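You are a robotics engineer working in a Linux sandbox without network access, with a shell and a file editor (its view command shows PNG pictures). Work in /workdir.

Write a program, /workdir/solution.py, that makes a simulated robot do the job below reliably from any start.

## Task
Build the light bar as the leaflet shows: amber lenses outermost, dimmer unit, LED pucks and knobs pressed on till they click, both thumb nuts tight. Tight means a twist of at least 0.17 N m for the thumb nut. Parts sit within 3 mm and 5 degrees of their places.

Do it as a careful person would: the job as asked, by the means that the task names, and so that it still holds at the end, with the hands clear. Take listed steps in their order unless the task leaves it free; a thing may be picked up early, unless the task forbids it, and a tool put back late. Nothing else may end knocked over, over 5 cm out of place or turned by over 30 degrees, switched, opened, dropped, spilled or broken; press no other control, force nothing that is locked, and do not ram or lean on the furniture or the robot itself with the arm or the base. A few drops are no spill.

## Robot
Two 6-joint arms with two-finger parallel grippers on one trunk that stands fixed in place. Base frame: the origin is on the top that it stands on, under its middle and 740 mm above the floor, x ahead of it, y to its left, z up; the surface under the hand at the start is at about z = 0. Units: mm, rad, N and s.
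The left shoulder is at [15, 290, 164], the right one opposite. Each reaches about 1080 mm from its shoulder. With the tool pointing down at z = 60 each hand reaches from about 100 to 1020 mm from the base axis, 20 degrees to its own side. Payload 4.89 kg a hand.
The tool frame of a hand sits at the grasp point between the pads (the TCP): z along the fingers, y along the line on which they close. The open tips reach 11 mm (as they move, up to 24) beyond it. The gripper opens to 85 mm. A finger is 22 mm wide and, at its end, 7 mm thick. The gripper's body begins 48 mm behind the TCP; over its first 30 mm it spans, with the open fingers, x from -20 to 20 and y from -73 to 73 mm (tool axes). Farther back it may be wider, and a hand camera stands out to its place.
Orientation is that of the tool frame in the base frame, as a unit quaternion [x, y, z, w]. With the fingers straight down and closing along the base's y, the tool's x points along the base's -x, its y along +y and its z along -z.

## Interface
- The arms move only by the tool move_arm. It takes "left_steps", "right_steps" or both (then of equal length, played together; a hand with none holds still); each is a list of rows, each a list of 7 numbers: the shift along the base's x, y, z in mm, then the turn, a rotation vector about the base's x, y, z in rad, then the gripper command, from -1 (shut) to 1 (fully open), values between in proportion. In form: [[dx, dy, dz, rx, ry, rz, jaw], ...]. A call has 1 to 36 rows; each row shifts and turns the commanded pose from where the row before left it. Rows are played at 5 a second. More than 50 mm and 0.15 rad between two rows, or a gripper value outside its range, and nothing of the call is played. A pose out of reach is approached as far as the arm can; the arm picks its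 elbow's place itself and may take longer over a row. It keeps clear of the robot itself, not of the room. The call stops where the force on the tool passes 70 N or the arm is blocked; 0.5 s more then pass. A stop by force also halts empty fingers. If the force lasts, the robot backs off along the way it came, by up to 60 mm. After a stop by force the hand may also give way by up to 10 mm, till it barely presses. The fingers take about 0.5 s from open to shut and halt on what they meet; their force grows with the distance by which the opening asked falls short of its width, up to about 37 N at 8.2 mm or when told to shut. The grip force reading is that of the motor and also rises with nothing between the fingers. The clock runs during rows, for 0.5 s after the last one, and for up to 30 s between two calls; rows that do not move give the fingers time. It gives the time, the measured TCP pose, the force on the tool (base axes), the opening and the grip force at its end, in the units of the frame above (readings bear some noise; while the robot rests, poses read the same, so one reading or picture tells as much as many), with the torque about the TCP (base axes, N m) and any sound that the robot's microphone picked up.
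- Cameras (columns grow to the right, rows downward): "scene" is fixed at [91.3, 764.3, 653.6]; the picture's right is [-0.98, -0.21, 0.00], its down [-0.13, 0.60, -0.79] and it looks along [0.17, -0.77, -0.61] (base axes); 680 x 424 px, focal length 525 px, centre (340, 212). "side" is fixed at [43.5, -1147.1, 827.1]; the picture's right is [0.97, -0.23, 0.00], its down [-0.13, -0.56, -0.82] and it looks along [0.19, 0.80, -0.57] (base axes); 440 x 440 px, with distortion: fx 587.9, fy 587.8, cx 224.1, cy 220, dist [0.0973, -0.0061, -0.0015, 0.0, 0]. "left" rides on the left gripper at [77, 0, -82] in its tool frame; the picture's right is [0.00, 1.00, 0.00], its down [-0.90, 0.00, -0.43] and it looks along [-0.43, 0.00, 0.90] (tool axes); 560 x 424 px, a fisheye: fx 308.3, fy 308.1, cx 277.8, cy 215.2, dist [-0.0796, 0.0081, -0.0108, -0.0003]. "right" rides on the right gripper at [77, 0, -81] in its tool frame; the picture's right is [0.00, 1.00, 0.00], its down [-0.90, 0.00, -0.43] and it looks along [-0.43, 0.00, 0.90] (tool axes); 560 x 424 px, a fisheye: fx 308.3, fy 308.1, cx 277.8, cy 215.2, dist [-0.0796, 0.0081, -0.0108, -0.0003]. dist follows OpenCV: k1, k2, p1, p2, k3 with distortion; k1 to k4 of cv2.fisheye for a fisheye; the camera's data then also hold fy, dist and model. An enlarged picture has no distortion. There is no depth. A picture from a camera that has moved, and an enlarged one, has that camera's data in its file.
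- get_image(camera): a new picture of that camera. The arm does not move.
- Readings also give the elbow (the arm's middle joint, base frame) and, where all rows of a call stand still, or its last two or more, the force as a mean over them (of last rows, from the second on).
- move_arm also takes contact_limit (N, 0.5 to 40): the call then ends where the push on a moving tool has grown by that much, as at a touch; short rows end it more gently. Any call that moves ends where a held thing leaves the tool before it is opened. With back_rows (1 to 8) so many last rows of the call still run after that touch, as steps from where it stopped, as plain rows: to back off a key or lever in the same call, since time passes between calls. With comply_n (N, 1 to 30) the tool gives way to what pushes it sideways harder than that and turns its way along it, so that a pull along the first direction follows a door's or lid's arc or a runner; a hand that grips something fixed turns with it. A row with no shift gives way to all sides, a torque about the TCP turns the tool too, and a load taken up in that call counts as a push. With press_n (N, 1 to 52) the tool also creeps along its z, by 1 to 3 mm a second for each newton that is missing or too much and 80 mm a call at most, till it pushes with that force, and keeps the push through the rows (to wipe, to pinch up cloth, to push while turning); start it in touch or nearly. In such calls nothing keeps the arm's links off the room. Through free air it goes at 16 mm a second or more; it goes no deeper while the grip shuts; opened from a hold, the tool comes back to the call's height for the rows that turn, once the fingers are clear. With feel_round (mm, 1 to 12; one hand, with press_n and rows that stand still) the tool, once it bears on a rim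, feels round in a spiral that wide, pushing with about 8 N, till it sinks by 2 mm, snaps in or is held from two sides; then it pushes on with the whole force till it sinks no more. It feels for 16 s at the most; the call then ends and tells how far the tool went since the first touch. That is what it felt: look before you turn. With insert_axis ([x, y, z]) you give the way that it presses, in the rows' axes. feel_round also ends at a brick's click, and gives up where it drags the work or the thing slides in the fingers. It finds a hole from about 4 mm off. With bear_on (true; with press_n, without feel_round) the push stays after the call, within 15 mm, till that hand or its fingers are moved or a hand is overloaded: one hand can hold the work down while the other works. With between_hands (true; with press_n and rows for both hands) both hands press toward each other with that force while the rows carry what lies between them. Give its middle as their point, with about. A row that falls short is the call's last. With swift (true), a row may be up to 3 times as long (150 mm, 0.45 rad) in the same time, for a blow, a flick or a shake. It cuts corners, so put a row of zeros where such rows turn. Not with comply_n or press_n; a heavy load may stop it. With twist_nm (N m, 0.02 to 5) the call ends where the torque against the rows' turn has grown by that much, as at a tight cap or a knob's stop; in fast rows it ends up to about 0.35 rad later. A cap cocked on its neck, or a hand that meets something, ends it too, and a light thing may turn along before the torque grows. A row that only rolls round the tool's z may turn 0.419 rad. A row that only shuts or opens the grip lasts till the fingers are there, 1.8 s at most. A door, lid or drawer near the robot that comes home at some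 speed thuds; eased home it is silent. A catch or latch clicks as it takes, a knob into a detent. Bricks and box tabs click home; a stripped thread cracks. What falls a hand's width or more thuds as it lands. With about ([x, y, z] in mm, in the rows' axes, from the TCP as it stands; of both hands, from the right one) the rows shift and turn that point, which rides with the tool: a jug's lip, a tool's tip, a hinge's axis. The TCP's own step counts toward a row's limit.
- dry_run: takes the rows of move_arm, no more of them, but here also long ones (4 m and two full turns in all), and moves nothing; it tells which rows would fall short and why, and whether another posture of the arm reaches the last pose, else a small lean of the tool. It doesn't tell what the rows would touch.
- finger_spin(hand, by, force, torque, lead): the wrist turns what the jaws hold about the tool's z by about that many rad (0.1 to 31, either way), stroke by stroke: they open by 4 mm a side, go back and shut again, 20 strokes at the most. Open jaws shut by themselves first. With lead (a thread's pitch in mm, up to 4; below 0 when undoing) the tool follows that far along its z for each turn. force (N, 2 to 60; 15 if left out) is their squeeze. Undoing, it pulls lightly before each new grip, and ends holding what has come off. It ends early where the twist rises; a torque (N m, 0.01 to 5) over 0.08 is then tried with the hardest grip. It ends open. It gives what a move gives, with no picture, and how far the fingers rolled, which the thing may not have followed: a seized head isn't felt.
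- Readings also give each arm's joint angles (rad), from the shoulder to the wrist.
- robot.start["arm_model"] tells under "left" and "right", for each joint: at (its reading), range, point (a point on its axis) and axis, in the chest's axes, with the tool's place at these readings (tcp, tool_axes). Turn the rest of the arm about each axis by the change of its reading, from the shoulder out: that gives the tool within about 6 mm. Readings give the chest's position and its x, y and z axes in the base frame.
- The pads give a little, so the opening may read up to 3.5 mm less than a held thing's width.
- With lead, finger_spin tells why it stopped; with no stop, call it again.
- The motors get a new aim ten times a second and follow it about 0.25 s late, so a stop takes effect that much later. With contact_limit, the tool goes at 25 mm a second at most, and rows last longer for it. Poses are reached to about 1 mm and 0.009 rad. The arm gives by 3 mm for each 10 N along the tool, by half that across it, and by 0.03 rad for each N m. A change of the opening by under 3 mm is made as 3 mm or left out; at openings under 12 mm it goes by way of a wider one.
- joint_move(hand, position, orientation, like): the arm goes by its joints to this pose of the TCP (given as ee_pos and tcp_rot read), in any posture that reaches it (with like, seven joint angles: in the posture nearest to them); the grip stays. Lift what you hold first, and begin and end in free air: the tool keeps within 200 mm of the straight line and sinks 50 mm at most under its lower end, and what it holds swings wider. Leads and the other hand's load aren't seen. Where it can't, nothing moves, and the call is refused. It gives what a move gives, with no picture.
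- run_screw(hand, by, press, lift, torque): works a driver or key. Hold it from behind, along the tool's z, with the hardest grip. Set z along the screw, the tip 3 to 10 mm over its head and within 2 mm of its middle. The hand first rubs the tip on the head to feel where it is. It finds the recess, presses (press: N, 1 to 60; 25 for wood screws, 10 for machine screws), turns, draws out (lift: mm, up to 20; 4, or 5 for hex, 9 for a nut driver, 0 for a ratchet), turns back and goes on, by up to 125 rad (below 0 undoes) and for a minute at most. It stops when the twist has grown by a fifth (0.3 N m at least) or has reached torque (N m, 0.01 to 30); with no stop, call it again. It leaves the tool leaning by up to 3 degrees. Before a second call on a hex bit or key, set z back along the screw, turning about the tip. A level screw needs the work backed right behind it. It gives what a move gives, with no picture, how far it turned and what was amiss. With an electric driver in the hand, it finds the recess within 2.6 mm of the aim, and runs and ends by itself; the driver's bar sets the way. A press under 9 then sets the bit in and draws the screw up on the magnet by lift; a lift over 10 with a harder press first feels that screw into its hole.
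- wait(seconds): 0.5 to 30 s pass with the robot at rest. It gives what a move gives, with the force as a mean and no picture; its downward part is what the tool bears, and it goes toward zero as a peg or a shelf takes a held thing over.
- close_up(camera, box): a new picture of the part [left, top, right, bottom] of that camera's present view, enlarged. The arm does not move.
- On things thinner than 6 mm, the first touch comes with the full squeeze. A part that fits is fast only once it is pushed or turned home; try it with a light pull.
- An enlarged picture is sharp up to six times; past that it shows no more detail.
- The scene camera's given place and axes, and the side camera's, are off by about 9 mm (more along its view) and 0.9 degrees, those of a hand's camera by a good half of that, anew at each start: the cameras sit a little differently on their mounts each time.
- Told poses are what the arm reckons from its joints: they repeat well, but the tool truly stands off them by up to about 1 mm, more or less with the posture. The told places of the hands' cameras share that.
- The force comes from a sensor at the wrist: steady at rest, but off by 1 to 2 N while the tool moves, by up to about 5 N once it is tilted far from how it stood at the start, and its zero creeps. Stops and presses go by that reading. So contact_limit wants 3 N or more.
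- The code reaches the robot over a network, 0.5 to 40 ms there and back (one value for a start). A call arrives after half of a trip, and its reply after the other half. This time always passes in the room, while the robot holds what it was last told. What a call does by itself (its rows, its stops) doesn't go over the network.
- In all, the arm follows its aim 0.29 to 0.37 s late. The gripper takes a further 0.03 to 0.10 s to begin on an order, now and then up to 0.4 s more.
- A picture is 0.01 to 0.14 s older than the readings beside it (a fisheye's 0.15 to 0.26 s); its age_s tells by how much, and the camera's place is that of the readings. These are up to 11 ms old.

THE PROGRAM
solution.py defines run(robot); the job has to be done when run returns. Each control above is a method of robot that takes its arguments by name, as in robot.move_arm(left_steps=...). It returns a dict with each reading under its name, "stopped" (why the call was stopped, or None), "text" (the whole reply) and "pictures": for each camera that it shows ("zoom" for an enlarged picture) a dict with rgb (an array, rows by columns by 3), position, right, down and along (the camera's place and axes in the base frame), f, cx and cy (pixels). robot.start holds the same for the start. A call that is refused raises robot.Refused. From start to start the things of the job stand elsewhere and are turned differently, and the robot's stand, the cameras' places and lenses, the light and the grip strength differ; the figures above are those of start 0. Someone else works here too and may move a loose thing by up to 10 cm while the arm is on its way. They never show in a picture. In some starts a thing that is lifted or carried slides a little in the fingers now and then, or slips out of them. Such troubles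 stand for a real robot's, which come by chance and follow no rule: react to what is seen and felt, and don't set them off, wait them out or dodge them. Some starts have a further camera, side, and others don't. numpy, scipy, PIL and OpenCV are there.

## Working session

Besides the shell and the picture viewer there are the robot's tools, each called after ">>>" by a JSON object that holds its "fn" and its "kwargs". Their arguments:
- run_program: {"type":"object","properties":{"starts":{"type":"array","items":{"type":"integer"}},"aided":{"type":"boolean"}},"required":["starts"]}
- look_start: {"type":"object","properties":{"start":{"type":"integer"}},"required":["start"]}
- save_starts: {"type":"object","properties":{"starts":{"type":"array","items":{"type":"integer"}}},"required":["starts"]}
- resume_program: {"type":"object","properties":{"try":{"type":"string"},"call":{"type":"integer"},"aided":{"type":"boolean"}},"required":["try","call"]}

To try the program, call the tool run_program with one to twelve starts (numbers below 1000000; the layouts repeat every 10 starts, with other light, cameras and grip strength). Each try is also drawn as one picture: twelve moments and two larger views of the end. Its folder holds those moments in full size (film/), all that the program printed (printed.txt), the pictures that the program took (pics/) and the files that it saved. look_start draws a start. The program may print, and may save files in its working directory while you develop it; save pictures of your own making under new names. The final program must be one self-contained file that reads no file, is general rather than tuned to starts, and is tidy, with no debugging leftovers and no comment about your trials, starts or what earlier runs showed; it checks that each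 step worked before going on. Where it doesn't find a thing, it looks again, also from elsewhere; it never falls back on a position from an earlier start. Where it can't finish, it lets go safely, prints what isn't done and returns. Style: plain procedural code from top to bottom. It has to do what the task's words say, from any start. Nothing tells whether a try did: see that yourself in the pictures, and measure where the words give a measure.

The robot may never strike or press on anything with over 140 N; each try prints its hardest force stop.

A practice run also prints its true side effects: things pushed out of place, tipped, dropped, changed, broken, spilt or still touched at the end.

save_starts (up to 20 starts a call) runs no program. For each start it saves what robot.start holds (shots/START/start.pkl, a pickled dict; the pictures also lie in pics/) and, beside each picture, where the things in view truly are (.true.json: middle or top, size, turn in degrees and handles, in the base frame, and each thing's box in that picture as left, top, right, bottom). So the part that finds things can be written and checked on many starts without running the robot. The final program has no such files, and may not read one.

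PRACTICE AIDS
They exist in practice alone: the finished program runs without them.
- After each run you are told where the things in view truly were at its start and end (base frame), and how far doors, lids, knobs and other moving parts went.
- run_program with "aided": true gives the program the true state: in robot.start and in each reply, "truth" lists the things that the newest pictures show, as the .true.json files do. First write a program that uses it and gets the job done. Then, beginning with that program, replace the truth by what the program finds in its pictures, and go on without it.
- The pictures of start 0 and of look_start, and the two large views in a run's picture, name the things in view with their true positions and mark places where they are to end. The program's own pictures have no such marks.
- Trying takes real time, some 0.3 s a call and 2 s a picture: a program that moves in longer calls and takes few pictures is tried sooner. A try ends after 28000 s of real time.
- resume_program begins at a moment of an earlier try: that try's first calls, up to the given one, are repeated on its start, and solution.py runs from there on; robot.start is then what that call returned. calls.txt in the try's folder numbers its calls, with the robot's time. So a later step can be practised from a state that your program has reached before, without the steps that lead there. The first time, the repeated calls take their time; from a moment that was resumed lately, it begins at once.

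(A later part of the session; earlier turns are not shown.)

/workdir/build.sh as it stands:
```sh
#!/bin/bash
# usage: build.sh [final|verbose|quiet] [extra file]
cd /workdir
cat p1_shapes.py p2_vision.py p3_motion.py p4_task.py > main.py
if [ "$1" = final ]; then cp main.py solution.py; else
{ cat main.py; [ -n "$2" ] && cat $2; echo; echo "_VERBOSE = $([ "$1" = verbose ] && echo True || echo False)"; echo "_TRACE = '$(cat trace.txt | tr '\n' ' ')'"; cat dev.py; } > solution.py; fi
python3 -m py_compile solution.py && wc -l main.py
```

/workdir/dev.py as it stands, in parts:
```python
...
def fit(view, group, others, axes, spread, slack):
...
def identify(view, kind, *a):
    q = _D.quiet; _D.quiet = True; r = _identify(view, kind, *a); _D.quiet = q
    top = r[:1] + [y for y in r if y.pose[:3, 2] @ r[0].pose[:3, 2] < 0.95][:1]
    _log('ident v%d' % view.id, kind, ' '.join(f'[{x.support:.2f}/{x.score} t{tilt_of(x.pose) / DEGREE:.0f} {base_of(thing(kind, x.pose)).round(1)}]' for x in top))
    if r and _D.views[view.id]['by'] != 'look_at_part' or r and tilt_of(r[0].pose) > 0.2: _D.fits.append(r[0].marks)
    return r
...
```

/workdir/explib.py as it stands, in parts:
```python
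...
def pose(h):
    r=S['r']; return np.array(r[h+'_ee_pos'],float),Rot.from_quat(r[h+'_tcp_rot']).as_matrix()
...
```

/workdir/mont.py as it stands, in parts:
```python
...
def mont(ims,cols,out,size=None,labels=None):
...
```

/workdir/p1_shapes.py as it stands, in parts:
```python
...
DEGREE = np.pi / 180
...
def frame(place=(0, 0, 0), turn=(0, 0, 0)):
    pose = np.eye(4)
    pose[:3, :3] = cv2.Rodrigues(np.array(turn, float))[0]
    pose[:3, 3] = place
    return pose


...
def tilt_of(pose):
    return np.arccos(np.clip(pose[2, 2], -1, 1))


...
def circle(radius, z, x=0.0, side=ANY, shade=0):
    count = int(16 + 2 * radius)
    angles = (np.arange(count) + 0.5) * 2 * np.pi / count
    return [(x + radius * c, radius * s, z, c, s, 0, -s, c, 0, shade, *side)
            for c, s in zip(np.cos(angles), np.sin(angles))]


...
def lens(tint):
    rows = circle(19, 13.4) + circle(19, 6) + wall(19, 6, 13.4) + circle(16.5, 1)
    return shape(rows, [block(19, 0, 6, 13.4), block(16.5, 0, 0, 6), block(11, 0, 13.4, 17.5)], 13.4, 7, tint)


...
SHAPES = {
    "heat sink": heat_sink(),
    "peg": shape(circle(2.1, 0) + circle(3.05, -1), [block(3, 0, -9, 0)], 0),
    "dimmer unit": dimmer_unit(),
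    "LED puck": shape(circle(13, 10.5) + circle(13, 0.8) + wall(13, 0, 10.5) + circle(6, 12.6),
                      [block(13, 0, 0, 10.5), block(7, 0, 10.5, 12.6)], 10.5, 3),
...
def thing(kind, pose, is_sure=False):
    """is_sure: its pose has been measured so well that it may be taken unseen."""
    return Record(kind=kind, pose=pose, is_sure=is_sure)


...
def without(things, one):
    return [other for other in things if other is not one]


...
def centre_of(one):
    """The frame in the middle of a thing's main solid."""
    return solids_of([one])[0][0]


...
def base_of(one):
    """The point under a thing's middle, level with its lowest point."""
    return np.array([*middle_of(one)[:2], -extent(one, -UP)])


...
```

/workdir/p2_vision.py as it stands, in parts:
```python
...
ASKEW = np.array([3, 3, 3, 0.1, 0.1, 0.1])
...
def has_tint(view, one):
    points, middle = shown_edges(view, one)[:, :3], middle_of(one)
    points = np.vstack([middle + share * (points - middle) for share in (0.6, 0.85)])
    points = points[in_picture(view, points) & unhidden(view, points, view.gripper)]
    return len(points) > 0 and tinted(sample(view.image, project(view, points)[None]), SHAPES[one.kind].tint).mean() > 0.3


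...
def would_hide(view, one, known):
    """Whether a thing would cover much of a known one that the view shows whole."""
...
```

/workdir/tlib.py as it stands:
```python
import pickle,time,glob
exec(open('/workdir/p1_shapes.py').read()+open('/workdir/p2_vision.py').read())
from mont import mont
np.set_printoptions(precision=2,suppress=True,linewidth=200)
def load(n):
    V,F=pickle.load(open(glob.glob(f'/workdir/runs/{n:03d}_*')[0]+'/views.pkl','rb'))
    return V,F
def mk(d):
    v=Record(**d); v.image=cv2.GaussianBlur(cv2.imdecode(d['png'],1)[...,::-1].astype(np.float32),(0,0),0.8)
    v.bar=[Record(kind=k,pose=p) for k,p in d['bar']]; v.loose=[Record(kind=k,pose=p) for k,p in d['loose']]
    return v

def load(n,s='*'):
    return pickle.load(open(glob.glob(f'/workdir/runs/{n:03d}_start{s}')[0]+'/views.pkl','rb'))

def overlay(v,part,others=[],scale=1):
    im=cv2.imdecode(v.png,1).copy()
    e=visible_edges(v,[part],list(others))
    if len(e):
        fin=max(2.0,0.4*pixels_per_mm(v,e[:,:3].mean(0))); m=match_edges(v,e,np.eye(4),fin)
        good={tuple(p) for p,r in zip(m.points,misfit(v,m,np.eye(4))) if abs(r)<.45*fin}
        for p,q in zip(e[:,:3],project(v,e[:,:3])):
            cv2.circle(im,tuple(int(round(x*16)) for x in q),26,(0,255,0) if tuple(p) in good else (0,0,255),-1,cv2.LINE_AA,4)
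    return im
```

```bash
cd /workdir && cat > t24.py <<'EOF'
from tlib import *
V,F=load(19,'40')
ims=[];lab=[]
lens=thing('amber lens',frame((284.51,-50.8,17.53),(0,np.pi,0)))
for i in (64,65,70,71):
    v=mk(V[i]); ims+= [cv2.imdecode(v.png,1),overlay(v,lens,v.bar)]; lab+=[str(i)]*2
    r=fit(v,[lens],v.bar,centre_of(lens),ASKEW,2.5); print(i,r.support,r.score, has_tint(v,lens))
V,F=load(19,'39')
for i in (131,):
    v=mk(V[i]); l=thing('amber lens',frame((228.6,77.9,54.8))); ims+= [cv2.imdecode(v.png,1),overlay(v,l,v.bar)]; lab+=[str(i)]*2
    print([(t.kind,t.pose[:3,3].round(1)) for t in v.bar if t.kind in('amber lens','reflector cup')])
mont(ims,4,'v/a.png',480,lab)
EOF
python3 t24.py
```

```text
64 0.9056603773584906 86 True
65 0.18584070796460178 -71 False
70 0.7404580152671756 63 True
71 0.6641221374045801 43 True
[('reflector cup', array([236.1, 125.5,  24.4])), ('reflector cup', array([231.8,  77.7,  24.4])), ('reflector cup', array([221.9, -33.9,  24.4])), ('reflector cup', array([217.6, -81.7,  24.4])), ('amber lens', array([236.1, 125.5,  52.9]))]
```

View /workdir/v/a.png

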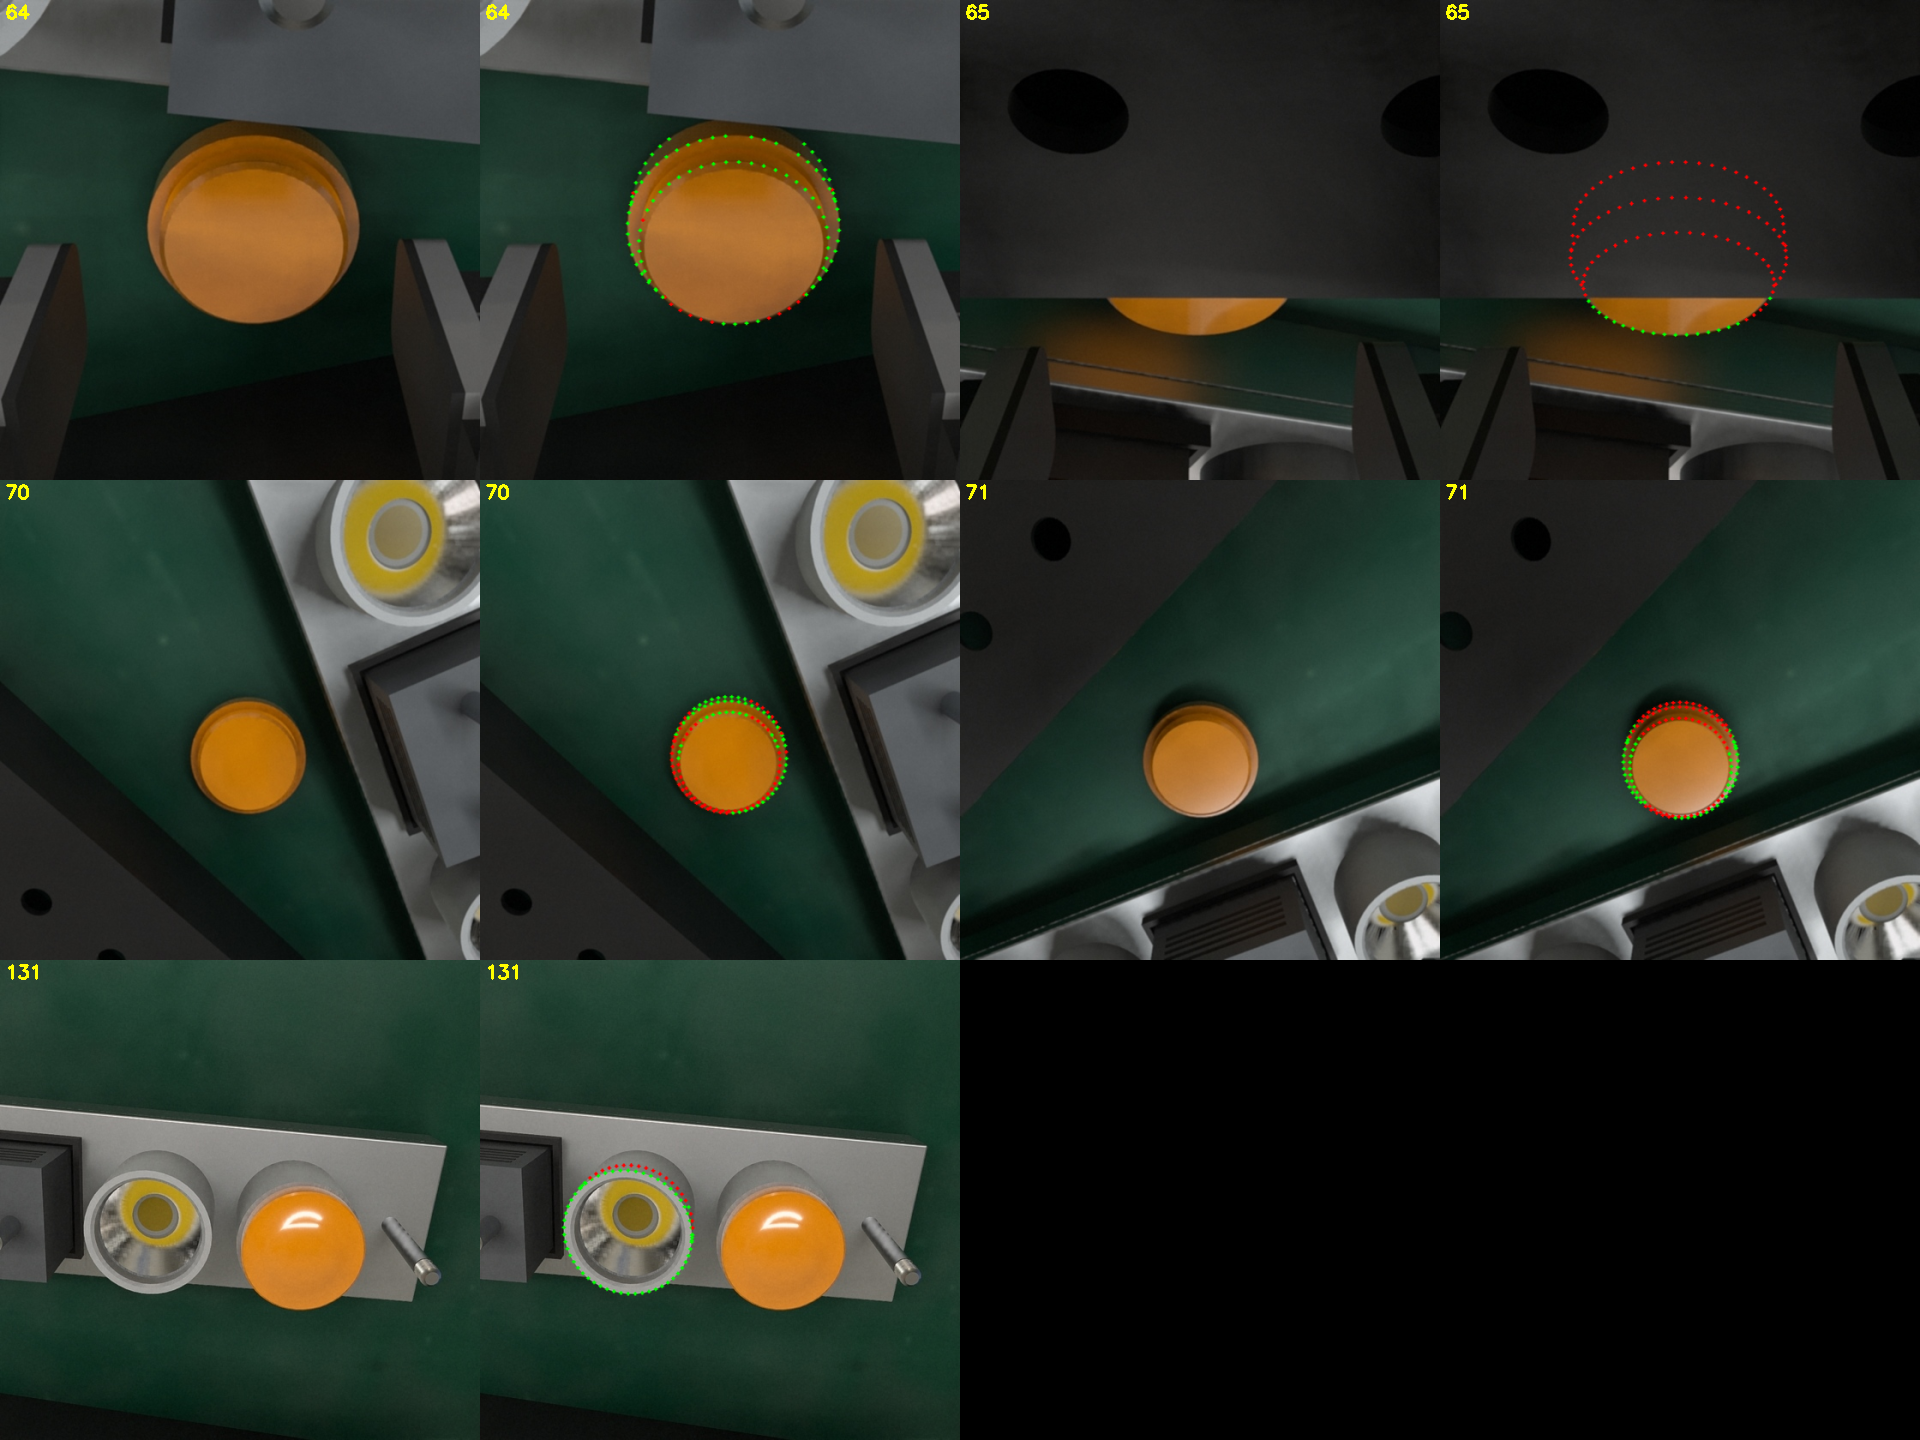

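```bash
cd /workdir && cat > t25.py <<'EOF'
from tlib import *
V,F=load(19,'40')
lens=thing('amber lens',frame((284.51,-50.8,17.53),(0,np.pi,0)))
base=SHAPES['amber lens'].edges.copy()
for r,z in [(None,0),(15.0,0),(15.3,0),(15.6,0),(15.9,0)]:
    SHAPES['amber lens'].edges=base if r is None else np.vstack([base,np.array(circle(r,z))])
    out=[]
    for i in (64,70,71):
        v=mk(V[i]); x=fit(v,[lens],v.bar,centre_of(lens),ASKEW,2.5); out.append('%.2f/%d t%.0f z%.1f'%(x.support,x.score,tilt_of(x.pose)/DEGREE,x.pose[2,3]))
    print(r,out)
SHAPES['amber lens'].edges=np.vstack([base,np.array(circle(15.3,0))])
for i in (70,71):
    v=mk(V[i]); t=time.time(); r=identify(v,'amber lens',np.array([286,-52,0.]),v.bar+v.loose,45)
    print(i,'%.1fs'%(time.time()-t),*[f'[{x.support:.2f}/{x.score} t{tilt_of(x.pose)/DEGREE:.0f} {base_of(thing("amber lens",x.pose)).round(1)}]' for x in r[:1]+[y for y in r if y.pose[:3,2]@r[0].pose[:3,2]<0.9][:1]])
V,F=load(19,'39')
for i in (130,131,240):
    v=mk(V[i]); print(i, would_hide(v,thing('amber lens',frame((231.6,80.9,54.8))),v.bar+v.loose), would_hide(v,thing('amber lens',frame((228.6,77.9,54.8))),v.bar+v.loose))
    # a true lens on its cup
    known=[t for t in v.bar if t.kind!='amber lens']
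    print('  true lens', would_hide(v,thing('amber lens',frame((236.1,125.5,52.9))),known))
    for c in [t for t in known if t.kind=='reflector cup'][:2]:
        x=fit(v,[c],without(known,c),centre_of(c),ASKEW,2.5); print('   cup',x.support,x.score)
EOF
python3 t25.py
```

```text
None ['0.91/86 t180 z17.4', '0.74/63 t180 z18.1', '0.66/43 t175 z18.9']
15.0 ['0.64/44 t180 z17.4', '0.54/15 t179 z18.4', '0.60/37 t170 z20.3']
15.3 ['0.86/110 t179 z17.9', '0.81/109 t180 z18.5', '0.89/139 t179 z18.1']
15.6 ['0.95/137 t180 z17.4', '0.77/96 t180 z17.6', '0.91/146 t180 z17.5']
15.9 ['0.71/63 t180 z17.2', '0.67/62 t176 z17.1', '0.78/100 t179 z18.2']
70 11.4s [0.80/106 t180 [284.7 -51.    1. ]] [0.93/69 t0 [284.8 -50.9  -1.4]]
71 11.9s [0.90/141 t179 [285.  -51.1   0.5]] [0.90/66 t1 [285.  -51.1  -1.5]]
130 True True
  true lens False
   cup 0.49162011173184356 -3
   cup 0.9661016949152542 165
131 True True
  true lens False
   cup 0.3879781420765027 -41
   cup 0.9558011049723757 165
240 True True
  true lens False
   cup 0.3825136612021858 -43
   cup 0.967032967032967 170
```

```bash
cd /workdir && sed -i 's/wall(19, 6, 13.4) + circle(16.5, 1)$/wall(19, 6, 13.4) + circle(16.5, 1) + circle(15.5, 0)/' p1_shapes.py && grep -n "circle(15.5" p1_shapes.py && ./build.sh quiet
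```

```text
168:    rows = circle(19, 13.4) + circle(19, 6) + wall(19, 6, 13.4) + circle(16.5, 1) + circle(15.5, 0)
1507 main.py
```

>>> {"fn": "run_program", "kwargs": {"starts": [44,45,46,47,48,49,50,51,52,53]}}

```text
start 44: the program ran to its end; ended at 3374 s after 1320 calls; force stops 0; side effects: none; picture: runs/020_start44/film.png
truly, at the start (base frame, mm): heat sink middle [229.0, 11.0, 40.0], turned -89.0 degrees; reflector cup middle [278.0, 410.0, 21.0], turned -90.0 degrees; amber lens middle [223.0, -301.0, 13.0], turned -64.0 degrees; reflector cup middle [350.0, 412.0, 21.0], turned -90.0 degrees; opal lens middle [321.0, -335.0, 13.0], turned -64.0 degrees; reflector cup middle [348.0, 340.0, 21.0], turned -90.0 degrees; opal lens middle [253.0, -366.0, 13.0], turned -64.0 degrees; reflector cup middle [350.0, 267.0, 21.0], turned -90.0 degrees; amber lens middle [288.0, -267.0, 13.0], turned -64.0 degrees; light bar cover middle [356.0, 5.0, 23.0], turned -86.0 degrees; spacer sleeve middle [287.0, -434.0, 25.0], turned -64.0 degrees; spacer sleeve middle [341.0, -408.0, 25.0], turned -64.0 degrees; dimmer unit middle [202.0, 406.0, 32.0], turned -87.0 degrees; led puck middle [199.0, 328.0, 10.0], turned -90.0 degrees; led puck middle [203.0, 264.0, 10.0], turned -90.0 degrees; led puck middle [271.0, 262.0, 10.0], turned -90.0 degrees
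truly, at the end (base frame, mm): heat sink middle [226.0, 11.0, 40.0], turned -89.0 degrees; reflector cup middle [227.0, -46.0, 41.0], turned -146.0 degrees; amber lens middle [228.0, -93.0, 61.0], turned -28.0 degrees; reflector cup middle [227.0, -93.0, 41.0], turned -164.0 degrees; opal lens middle [226.0, 66.0, 61.0], turned -3.0 degrees; reflector cup middle [226.0, 67.0, 41.0], turned -143.0 degrees; opal lens middle [227.0, -45.0, 61.0], turned -18.0 degrees; reflector cup middle [225.0, 114.0, 41.0], turned -119.0 degrees; amber lens middle [225.0, 115.0, 61.0], turned -18.0 degrees; light bar cover middle [226.0, 11.0, 47.0], turned -90.0 degrees; spacer sleeve middle [228.0, -130.0, 45.0], turned 12.0 degrees; spacer sleeve middle [225.0, 152.0, 45.0], turned 12.0 degrees; dimmer unit middle [226.0, 11.0, 52.0], turned -89.0 degrees; led puck middle [225.0, 115.0, 30.0], turned -119.0 degrees; led puck middle [227.0, -45.0, 30.0], turned -120.0 degrees; led puck middle [227.0, -93.0, 30.0], turned -135.0 degrees
The light bar is built.
END calls 1320 dry 334 views 215 real 4303 bar 25

start 45: the program ran to its end; ended at 1650 s after 845 calls; force stops 0; side effects: none; picture: runs/020_start45/film.png
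truly, at the start (base frame, mm): heat sink middle [272.0, 18.0, 40.0], turned -90.0 degrees; reflector cup middle [345.0, 435.0, 21.0], turned -100.0 degrees; amber lens middle [195.0, -278.0, 13.0], turned -87.0 degrees; reflector cup middle [416.0, 424.0, 21.0], turned -100.0 degrees; opal lens middle [271.0, -348.0, 13.0], turned -87.0 degrees; reflector cup middle [401.0, 354.0, 21.0], turned -100.0 degrees; opal lens middle [197.0, -350.0, 13.0], turned -87.0 degrees; reflector cup middle [391.0, 281.0, 21.0], turned -100.0 degrees; amber lens middle [268.0, -272.0, 13.0], turned -87.0 degrees; light bar cover middle [412.0, 6.0, 23.0], turned -113.0 degrees; spacer sleeve middle [201.0, -426.0, 25.0], turned -87.0 degrees; spacer sleeve middle [261.0, -423.0, 25.0], turned -87.0 degrees; dimmer unit middle [269.0, 444.0, 32.0], turned -97.0 degrees; led puck middle [253.0, 368.0, 10.0], turned -100.0 degrees; led puck middle [246.0, 304.0, 10.0], turned -100.0 degrees; led puck middle [313.0, 290.0, 10.0], turned -100.0 degrees
truly, at the end (base frame, mm): heat sink middle [267.0, 18.0, 40.0], turned -91.0 degrees; reflector cup middle [266.0, -86.0, 41.0], turned -161.0 degrees; amber lens middle [268.0, 122.0, 61.0], turned -73.0 degrees; reflector cup middle [266.0, -38.0, 41.0], turned -161.0 degrees; opal lens middle [266.0, -38.0, 61.0], turned -45.0 degrees; reflector cup middle [269.0, 122.0, 41.0], turned -146.0 degrees; opal lens middle [268.0, 73.0, 61.0], turned -57.0 degrees; reflector cup middle [268.0, 73.0, 41.0], turned -145.0 degrees; amber lens middle [265.0, -86.0, 61.0], turned -58.0 degrees; light bar cover middle [267.0, 17.0, 47.0], turned -91.0 degrees; spacer sleeve middle [270.0, 159.0, 45.0], turned -16.0 degrees; spacer sleeve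 middle [266.0, -123.0, 45.0], turned -14.0 degrees; dimmer unit middle [267.0, 18.0, 52.0], turned -91.0 degrees; led puck middle [268.0, 74.0, 30.0], turned -160.0 degrees; led puck middle [266.0, -38.0, 30.0], turned -131.0 degrees; led puck middle [266.0, -86.0, 30.0], turned -131.0 degrees
The light bar is built.
END calls 845 dry 252 views 104 real 2266 bar 25

start 46: the program ran to its end; ended at 1591 s after 731 calls; force stops 0; side effects: none; picture: runs/020_start46/film.png
truly, at the start (base frame, mm): heat sink middle [235.0, -91.0, 40.0], turned -88.0 degrees; reflector cup middle [240.0, 300.0, 21.0], turned -89.0 degrees; amber lens middle [254.0, -344.0, 13.0], turned -84.0 degrees; reflector cup middle [312.0, 303.0, 21.0], turned -89.0 degrees; opal lens middle [333.0, -411.0, 13.0], turned -84.0 degrees; reflector cup middle [311.0, 231.0, 21.0], turned -89.0 degrees; opal lens middle [259.0, -416.0, 13.0], turned -84.0 degrees; reflector cup middle [315.0, 158.0, 21.0], turned -89.0 degrees; amber lens middle [327.0, -335.0, 13.0], turned -84.0 degrees; light bar cover middle [392.0, -77.0, 23.0], turned -81.0 degrees; spacer sleeve middle [267.0, -492.0, 25.0], turned -84.0 degrees; spacer sleeve middle [326.0, -486.0, 25.0], turned -84.0 degrees; dimmer unit middle [164.0, 296.0, 32.0], turned -86.0 degrees; led puck middle [163.0, 218.0, 10.0], turned -89.0 degrees; led puck middle [168.0, 154.0, 10.0], turned -89.0 degrees; led puck middle [236.0, 152.0, 10.0], turned -89.0 degrees
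truly, at the end (base frame, mm): heat sink middle [231.0, -93.0, 40.0], turned -89.0 degrees; reflector cup middle [232.0, -149.0, 41.0], turned -134.0 degrees; amber lens middle [233.0, -196.0, 61.0], turned -53.0 degrees; reflector cup middle [229.0, 11.0, 41.0], turned -133.0 degrees; opal lens middle [232.0, -149.0, 61.0], turned -24.0 degrees; reflector cup middle [233.0, -197.0, 41.0], turned -133.0 degrees; opal lens middle [230.0, -37.0, 61.0], turned -24.0 degrees; reflector cup middle [230.0, -37.0, 41.0], turned -118.0 degrees; amber lens middle [229.0, 11.0, 61.0], turned -38.0 degrees; light bar cover middle [231.0, -93.0, 47.0], turned -89.0 degrees; spacer sleeve middle [234.0, -235.0, 45.0], turned 8.0 degrees; spacer sleeve middle [227.0, 48.0, 45.0], turned 8.0 degrees; dimmer unit middle [231.0, -93.0, 52.0], turned -89.0 degrees; led puck middle [233.0, -197.0, 30.0], turned -88.0 degrees; led puck middle [228.0, 11.0, 30.0], turned -101.0 degrees; led puck middle [229.0, -37.0, 30.0], turned -103.0 degrees
The light bar is built.
END calls 731 dry 177 views 97 real 2202 bar 25

start 47: the program ran to its end; ended at 1506 s after 794 calls; force stops 0; side effects: none; picture: runs/020_start47/film.png
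truly, at the start (base frame, mm): heat sink middle [255.0, 12.0, 40.0], turned -89.0 degrees; reflector cup middle [277.0, 445.0, 21.0], turned -66.0 degrees; amber lens middle [259.0, -229.0, 13.0], turned -101.0 degrees; reflector cup middle [342.0, 477.0, 21.0], turned -66.0 degrees; opal lens middle [315.0, -316.0, 13.0], turned -101.0 degrees; reflector cup middle [369.0, 410.0, 21.0], turned -66.0 degrees; opal lens middle [243.0, -300.0, 13.0], turned -101.0 degrees; reflector cup middle [402.0, 345.0, 21.0], turned -66.0 degrees; amber lens middle [331.0, -242.0, 13.0], turned -101.0 degrees; light bar cover middle [429.0, 10.0, 23.0], turned 100.0 degrees; spacer sleeve middle [227.0, -374.0, 25.0], turned -101.0 degrees; spacer sleeve middle [286.0, -386.0, 25.0], turned -101.0 degrees; dimmer unit middle [209.0, 411.0, 32.0], turned -63.0 degrees; led puck middle [239.0, 339.0, 10.0], turned -66.0 degrees; led puck middle [269.0, 282.0, 10.0], turned -66.0 degrees; led puck middle [332.0, 308.0, 10.0], turned -66.0 degrees
truly, at the end (base frame, mm): heat sink middle [254.0, 12.0, 40.0], turned -89.0 degrees; reflector cup middle [256.0, -92.0, 41.0], turned -139.0 degrees; amber lens middle [256.0, -92.0, 61.0], turned -86.0 degrees; reflector cup middle [253.0, 68.0, 41.0], turned -145.0 degrees; opal lens middle [252.0, 68.0, 61.0], turned -54.0 degrees; reflector cup middle [255.0, -44.0, 41.0], turned -140.0 degrees; opal lens middle [255.0, -44.0, 61.0], turned -71.0 degrees; reflector cup middle [251.0, 116.0, 41.0], turned -110.0 degrees; amber lens middle [251.0, 116.0, 61.0], turned -54.0 degrees; light bar cover middle [254.0, 12.0, 47.0], turned 91.0 degrees; spacer sleeve middle [250.0, 153.0, 45.0], turned -40.0 degrees; spacer sleeve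 middle [257.0, -129.0, 45.0], turned -3.0 degrees; dimmer unit middle [254.0, 12.0, 52.0], turned -89.0 degrees; led puck middle [253.0, 68.0, 30.0], turned -109.0 degrees; led puck middle [256.0, -92.0, 30.0], turned -95.0 degrees; led puck middle [255.0, -44.0, 30.0], turned -124.0 degrees
The light bar is built.
END calls 794 dry 222 views 99 real 1988 bar 25

start 48: the program ran to its end; ended at 1931 s after 1272 calls; force stops 0; side effects: none; picture: runs/020_start48/film.png
truly, at the start (base frame, mm): heat sink middle [181.0, -70.0, 40.0], turned 117.0 degrees; reflector cup middle [330.0, 360.0, 21.0], turned -102.0 degrees; amber lens middle [253.0, -302.0, 13.0], turned -92.0 degrees; reflector cup middle [401.0, 347.0, 21.0], turned -102.0 degrees; opal lens middle [323.0, -378.0, 13.0], turned -92.0 degrees; reflector cup middle [384.0, 277.0, 21.0], turned -102.0 degrees; opal lens middle [249.0, -374.0, 13.0], turned -92.0 degrees; reflector cup middle [371.0, 205.0, 21.0], turned -102.0 degrees; amber lens middle [326.0, -302.0, 13.0], turned -92.0 degrees; light bar cover middle [392.0, -32.0, 23.0], turned -93.0 degrees; spacer sleeve middle [246.0, -450.0, 25.0], turned -92.0 degrees; spacer sleeve middle [306.0, -452.0, 25.0], turned -92.0 degrees; dimmer unit middle [255.0, 372.0, 32.0], turned -99.0 degrees; led puck middle [236.0, 296.0, 10.0], turned -102.0 degrees; led puck middle [227.0, 233.0, 10.0], turned -102.0 degrees; led puck middle [293.0, 217.0, 10.0], turned -102.0 degrees
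truly, at the end (base frame, mm): heat sink middle [181.0, -70.0, 40.0], turned 117.0 degrees; reflector cup middle [207.0, -120.0, 41.0], turned -150.0 degrees; amber lens middle [230.0, -163.0, 61.0], turned -49.0 degrees; reflector cup middle [155.0, -20.0, 41.0], turned -123.0 degrees; opal lens middle [155.0, -20.0, 61.0], turned 25.0 degrees; reflector cup middle [229.0, -163.0, 41.0], turned -150.0 degrees; opal lens middle [207.0, -120.0, 61.0], turned -20.0 degrees; reflector cup middle [134.0, 23.0, 41.0], turned -75.0 degrees; amber lens middle [134.0, 23.0, 61.0], turned 21.0 degrees; light bar cover middle [392.0, -32.0, 23.0], turned -93.0 degrees; spacer sleeve middle [246.0, -450.0, 25.0], turned -92.0 degrees; spacer sleeve middle [305.0, -1.0, 21.0], turned -7.0 degrees; dimmer unit middle [181.0, -70.0, 52.0], turned 117.0 degrees; led puck middle [134.0, 23.0, 30.0], turned -75.0 degrees; led puck middle [207.0, -119.0, 30.0], turned -120.0 degrees; led puck middle [229.0, -162.0, 30.0], turned -135.0 degrees
Not done: spacer sleeve, spacer sleeve, cover, thumb nut, thumb nut, knob, knob
END calls 1272 dry 609 views 104 real 2449 bar 18

start 49: the program ran to its end; ended at 1700 s after 958 calls; force stops 0; side effects: none; picture: runs/020_start49/film.png
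truly, at the start (base frame, mm): heat sink middle [227.0, 21.0, 40.0], turned -95.0 degrees; reflector cup middle [280.0, 434.0, 21.0], turned -87.0 degrees; amber lens middle [236.0, -255.0, 13.0], turned -105.0 degrees; reflector cup middle [352.0, 440.0, 21.0], turned -87.0 degrees; opal lens middle [287.0, -345.0, 13.0], turned -105.0 degrees; reflector cup middle [354.0, 368.0, 21.0], turned -87.0 degrees; opal lens middle [216.0, -324.0, 13.0], turned -105.0 degrees; reflector cup middle [361.0, 295.0, 21.0], turned -87.0 degrees; amber lens middle [307.0, -272.0, 13.0], turned -105.0 degrees; light bar cover middle [364.0, 49.0, 23.0], turned -100.0 degrees; spacer sleeve middle [197.0, -398.0, 25.0], turned -105.0 degrees; spacer sleeve middle [255.0, -413.0, 25.0], turned -105.0 degrees; dimmer unit middle [205.0, 425.0, 32.0], turned -84.0 degrees; led puck middle [207.0, 347.0, 10.0], turned -87.0 degrees; led puck middle [215.0, 284.0, 10.0], turned -87.0 degrees; led puck middle [283.0, 285.0, 10.0], turned -87.0 degrees
truly, at the end (base frame, mm): heat sink middle [224.0, 18.0, 40.0], turned -96.0 degrees; reflector cup middle [213.0, -85.0, 41.0], turned -153.0 degrees; amber lens middle [214.0, -85.0, 61.0], turned -81.0 degrees; reflector cup middle [219.0, -37.0, 41.0], turned -153.0 degrees; opal lens middle [220.0, -37.0, 61.0], turned -43.0 degrees; reflector cup middle [236.0, 122.0, 41.0], turned -137.0 degrees; opal lens middle [231.0, 74.0, 61.0], turned -65.0 degrees; reflector cup middle [231.0, 74.0, 41.0], turned -137.0 degrees; amber lens middle [236.0, 122.0, 61.0], turned -65.0 degrees; light bar cover middle [225.0, 18.0, 47.0], turned -96.0 degrees; spacer sleeve middle [210.0, -122.0, 45.0], turned -33.0 degrees; dimmer unit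 middle [224.0, 18.0, 52.0], turned -96.0 degrees; led puck middle [235.0, 122.0, 30.0], turned -123.0 degrees; led puck middle [218.0, -37.0, 30.0], turned -108.0 degrees; led puck middle [214.0, -85.0, 30.0], turned -123.0 degrees; led puck middle [230.0, 74.0, 30.0], turned -152.0 degrees
The light bar is built.
END calls 958 dry 316 views 109 real 2308 bar 25

start 50: the program ran to its end; ended at 1574 s after 848 calls; force stops 0; side effects: none; picture: runs/020_start50/film.png
truly, at the start (base frame, mm): heat sink middle [225.0, -32.0, 40.0], turned -97.0 degrees; reflector cup middle [286.0, 355.0, 21.0], turned -85.0 degrees; amber lens middle [226.0, -285.0, 13.0], turned -97.0 degrees; reflector cup middle [358.0, 363.0, 21.0], turned -85.0 degrees; opal lens middle [287.0, -368.0, 13.0], turned -97.0 degrees; reflector cup middle [362.0, 291.0, 21.0], turned -85.0 degrees; opal lens middle [214.0, -357.0, 13.0], turned -97.0 degrees; reflector cup middle [371.0, 219.0, 21.0], turned -85.0 degrees; amber lens middle [298.0, -293.0, 13.0], turned -97.0 degrees; light bar cover middle [354.0, -39.0, 23.0], turned -77.0 degrees; spacer sleeve middle [205.0, -432.0, 25.0], turned -97.0 degrees; spacer sleeve middle [264.0, -440.0, 25.0], turned -97.0 degrees; dimmer unit middle [211.0, 345.0, 32.0], turned -82.0 degrees; led puck middle [215.0, 267.0, 10.0], turned -85.0 degrees; led puck middle [224.0, 204.0, 10.0], turned -85.0 degrees; led puck middle [292.0, 207.0, 10.0], turned -85.0 degrees
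truly, at the end (base frame, mm): heat sink middle [222.0, -32.0, 40.0], turned -98.0 degrees; reflector cup middle [215.0, -87.0, 41.0], turned -138.0 degrees; amber lens middle [209.0, -135.0, 61.0], turned -75.0 degrees; reflector cup middle [230.0, 24.0, 41.0], turned -138.0 degrees; opal lens middle [216.0, -88.0, 61.0], turned -45.0 degrees; reflector cup middle [209.0, -135.0, 41.0], turned -138.0 degrees; opal lens middle [231.0, 24.0, 61.0], turned -45.0 degrees; reflector cup middle [237.0, 71.0, 41.0], turned -124.0 degrees; amber lens middle [237.0, 71.0, 61.0], turned -61.0 degrees; light bar cover middle [222.0, -32.0, 47.0], turned -98.0 degrees; spacer sleeve middle [242.0, 108.0, 45.0], turned -31.0 degrees; spacer sleeve middle [203.0, -172.0, 45.0], turned -31.0 degrees; dimmer unit middle [222.0, -32.0, 52.0], turned -97.0 degrees; led puck middle [215.0, -88.0, 30.0], turned -92.0 degrees; led puck middle [230.0, 23.0, 30.0], turned -129.0 degrees; led puck middle [236.0, 71.0, 30.0], turned -123.0 degrees
The light bar is built.
END calls 848 dry 281 views 100 real 2079 bar 25

start 51: the program ran to its end; ended at 1686 s after 989 calls; force stops 0; side effects: none; picture: runs/020_start51/film.png
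truly, at the start (base frame, mm): heat sink middle [197.0, 114.0, 40.0], turned -96.0 degrees; reflector cup middle [359.0, 510.0, 21.0], turned -89.0 degrees; amber lens middle [184.0, -138.0, 13.0], turned -101.0 degrees; reflector cup middle [431.0, 513.0, 21.0], turned -89.0 degrees; opal lens middle [241.0, -224.0, 13.0], turned -101.0 degrees; reflector cup middle [431.0, 441.0, 21.0], turned -89.0 degrees; opal lens middle [168.0, -208.0, 13.0], turned -101.0 degrees; reflector cup middle [435.0, 368.0, 21.0], turned -89.0 degrees; amber lens middle [256.0, -150.0, 13.0], turned -101.0 degrees; light bar cover middle [382.0, 133.0, 23.0], turned -95.0 degrees; spacer sleeve middle [154.0, -283.0, 25.0], turned -101.0 degrees; spacer sleeve middle [213.0, -294.0, 25.0], turned -101.0 degrees; dimmer unit middle [284.0, 505.0, 32.0], turned -86.0 degrees; led puck middle [283.0, 426.0, 10.0], turned -89.0 degrees; led puck middle [288.0, 363.0, 10.0], turned -89.0 degrees; led puck middle [356.0, 362.0, 10.0], turned -89.0 degrees
truly, at the end (base frame, mm): heat sink middle [195.0, 114.0, 40.0], turned -95.0 degrees; reflector cup middle [191.0, 58.0, 41.0], turned -170.0 degrees; amber lens middle [187.0, 10.0, 61.0], turned -91.0 degrees; reflector cup middle [187.0, 10.0, 41.0], turned 175.0 degrees; opal lens middle [191.0, 58.0, 61.0], turned -77.0 degrees; reflector cup middle [202.0, 170.0, 41.0], turned -155.0 degrees; opal lens middle [202.0, 170.0, 61.0], turned -78.0 degrees; reflector cup middle [206.0, 217.0, 41.0], turned -140.0 degrees; amber lens middle [205.0, 217.0, 61.0], turned 135.0 degrees; light bar cover middle [196.0, 114.0, 47.0], turned -95.0 degrees; spacer sleeve middle [183.0, -26.0, 45.0], turned -71.0 degrees; spacer sleeve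 middle [209.0, 254.0, 45.0], turned -162.0 degrees; dimmer unit middle [195.0, 114.0, 52.0], turned 85.0 degrees; led puck middle [186.0, 10.0, 30.0], turned -155.0 degrees; led puck middle [190.0, 58.0, 30.0], turned -139.0 degrees; led puck middle [201.0, 169.0, 30.0], turned -153.0 degrees
The light bar is built.
END calls 989 dry 370 views 108 real 2308 bar 25

start 52: the program ran to its end; ended at 1584 s after 869 calls; force stops 0; side effects: none; picture: runs/020_start52/film.png
truly, at the start (base frame, mm): heat sink middle [187.0, -82.0, 40.0], turned 88.0 degrees; reflector cup middle [261.0, 344.0, 21.0], turned -82.0 degrees; amber lens middle [291.0, -327.0, 13.0], turned -109.0 degrees; reflector cup middle [332.0, 357.0, 21.0], turned -82.0 degrees; opal lens middle [336.0, -421.0, 13.0], turned -109.0 degrees; reflector cup middle [341.0, 285.0, 21.0], turned -82.0 degrees; opal lens middle [266.0, -395.0, 13.0], turned -109.0 degrees; reflector cup middle [354.0, 214.0, 21.0], turned -82.0 degrees; amber lens middle [361.0, -349.0, 13.0], turned -109.0 degrees; light bar cover middle [356.0, -71.0, 23.0], turned 70.0 degrees; spacer sleeve middle [242.0, -467.0, 25.0], turned -109.0 degrees; spacer sleeve middle [299.0, -486.0, 25.0], turned -109.0 degrees; dimmer unit middle [187.0, 329.0, 32.0], turned -79.0 degrees; led puck middle [196.0, 252.0, 10.0], turned -82.0 degrees; led puck middle [209.0, 189.0, 10.0], turned -82.0 degrees; led puck middle [277.0, 197.0, 10.0], turned -82.0 degrees
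truly, at the end (base frame, mm): heat sink middle [185.0, -83.0, 40.0], turned 86.0 degrees; reflector cup middle [189.0, -27.0, 41.0], turned -144.0 degrees; amber lens middle [179.0, -187.0, 61.0], turned 8.0 degrees; reflector cup middle [182.0, -140.0, 41.0], turned -145.0 degrees; opal lens middle [182.0, -139.0, 61.0], turned -52.0 degrees; reflector cup middle [179.0, -187.0, 41.0], turned -100.0 degrees; opal lens middle [189.0, -27.0, 61.0], turned -38.0 degrees; reflector cup middle [192.0, 20.0, 41.0], turned -130.0 degrees; amber lens middle [192.0, 20.0, 61.0], turned -52.0 degrees; light bar cover middle [185.0, -83.0, 47.0], turned 86.0 degrees; spacer sleeve middle [194.0, 58.0, 45.0], turned -7.0 degrees; spacer sleeve middle [176.0, -224.0, 45.0], turned -26.0 degrees; dimmer unit middle [185.0, -83.0, 52.0], turned -93.0 degrees; led puck middle [191.0, 21.0, 30.0], turned -100.0 degrees; led puck middle [181.0, -139.0, 30.0], turned -100.0 degrees; led puck middle [188.0, -27.0, 30.0], turned -114.0 degrees
The light bar is built.
END calls 869 dry 285 views 101 real 2269 bar 25

start 53: the program ran to its end; ended at 1615 s after 934 calls; force stops 0; side effects: none; picture: runs/020_start53/film.png
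truly, at the start (base frame, mm): heat sink middle [251.0, -71.0, 40.0], turned -96.0 degrees; reflector cup middle [266.0, 349.0, 21.0], turned -93.0 degrees; amber lens middle [219.0, -342.0, 13.0], turned -97.0 degrees; reflector cup middle [338.0, 347.0, 21.0], turned -93.0 degrees; opal lens middle [281.0, -424.0, 13.0], turned -97.0 degrees; reflector cup middle [332.0, 275.0, 21.0], turned -93.0 degrees; opal lens middle [208.0, -413.0, 13.0], turned -97.0 degrees; reflector cup middle [332.0, 202.0, 21.0], turned -93.0 degrees; amber lens middle [292.0, -349.0, 13.0], turned -97.0 degrees; light bar cover middle [387.0, -102.0, 23.0], turned -96.0 degrees; spacer sleeve middle [199.0, -489.0, 25.0], turned -97.0 degrees; spacer sleeve middle [258.0, -496.0, 25.0], turned -97.0 degrees; dimmer unit middle [190.0, 348.0, 32.0], turned -90.0 degrees; led puck middle [184.0, 270.0, 10.0], turned -93.0 degrees; led puck middle [185.0, 206.0, 10.0], turned -93.0 degrees; led puck middle [253.0, 201.0, 10.0], turned -93.0 degrees
truly, at the end (base frame, mm): heat sink middle [246.0, -73.0, 40.0], turned -95.0 degrees; reflector cup middle [252.0, -17.0, 41.0], turned -143.0 degrees; amber lens middle [256.0, 31.0, 61.0], turned -57.0 degrees; reflector cup middle [256.0, 31.0, 41.0], turned -142.0 degrees; opal lens middle [252.0, -17.0, 61.0], turned -27.0 degrees; reflector cup middle [238.0, -177.0, 41.0], turned -143.0 degrees; opal lens middle [243.0, -128.0, 61.0], turned -42.0 degrees; reflector cup middle [242.0, -129.0, 41.0], turned -113.0 degrees; amber lens middle [238.0, -177.0, 61.0], turned -56.0 degrees; light bar cover middle [246.0, -73.0, 47.0], turned -95.0 degrees; dimmer unit middle [246.0, -73.0, 52.0], turned -95.0 degrees; led puck middle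 [255.0, 31.0, 30.0], turned -113.0 degrees; led puck middle [251.0, -17.0, 30.0], turned -113.0 degrees; led puck middle [242.0, -129.0, 30.0], turned -129.0 degrees; led puck middle [237.0, -177.0, 30.0], turned -128.0 degrees; thumb nut middle [259.0, 67.0, 76.0], turned -75.0 degrees
The light bar is built.
END calls 934 dry 325 views 105 real 2226 bar 25
```

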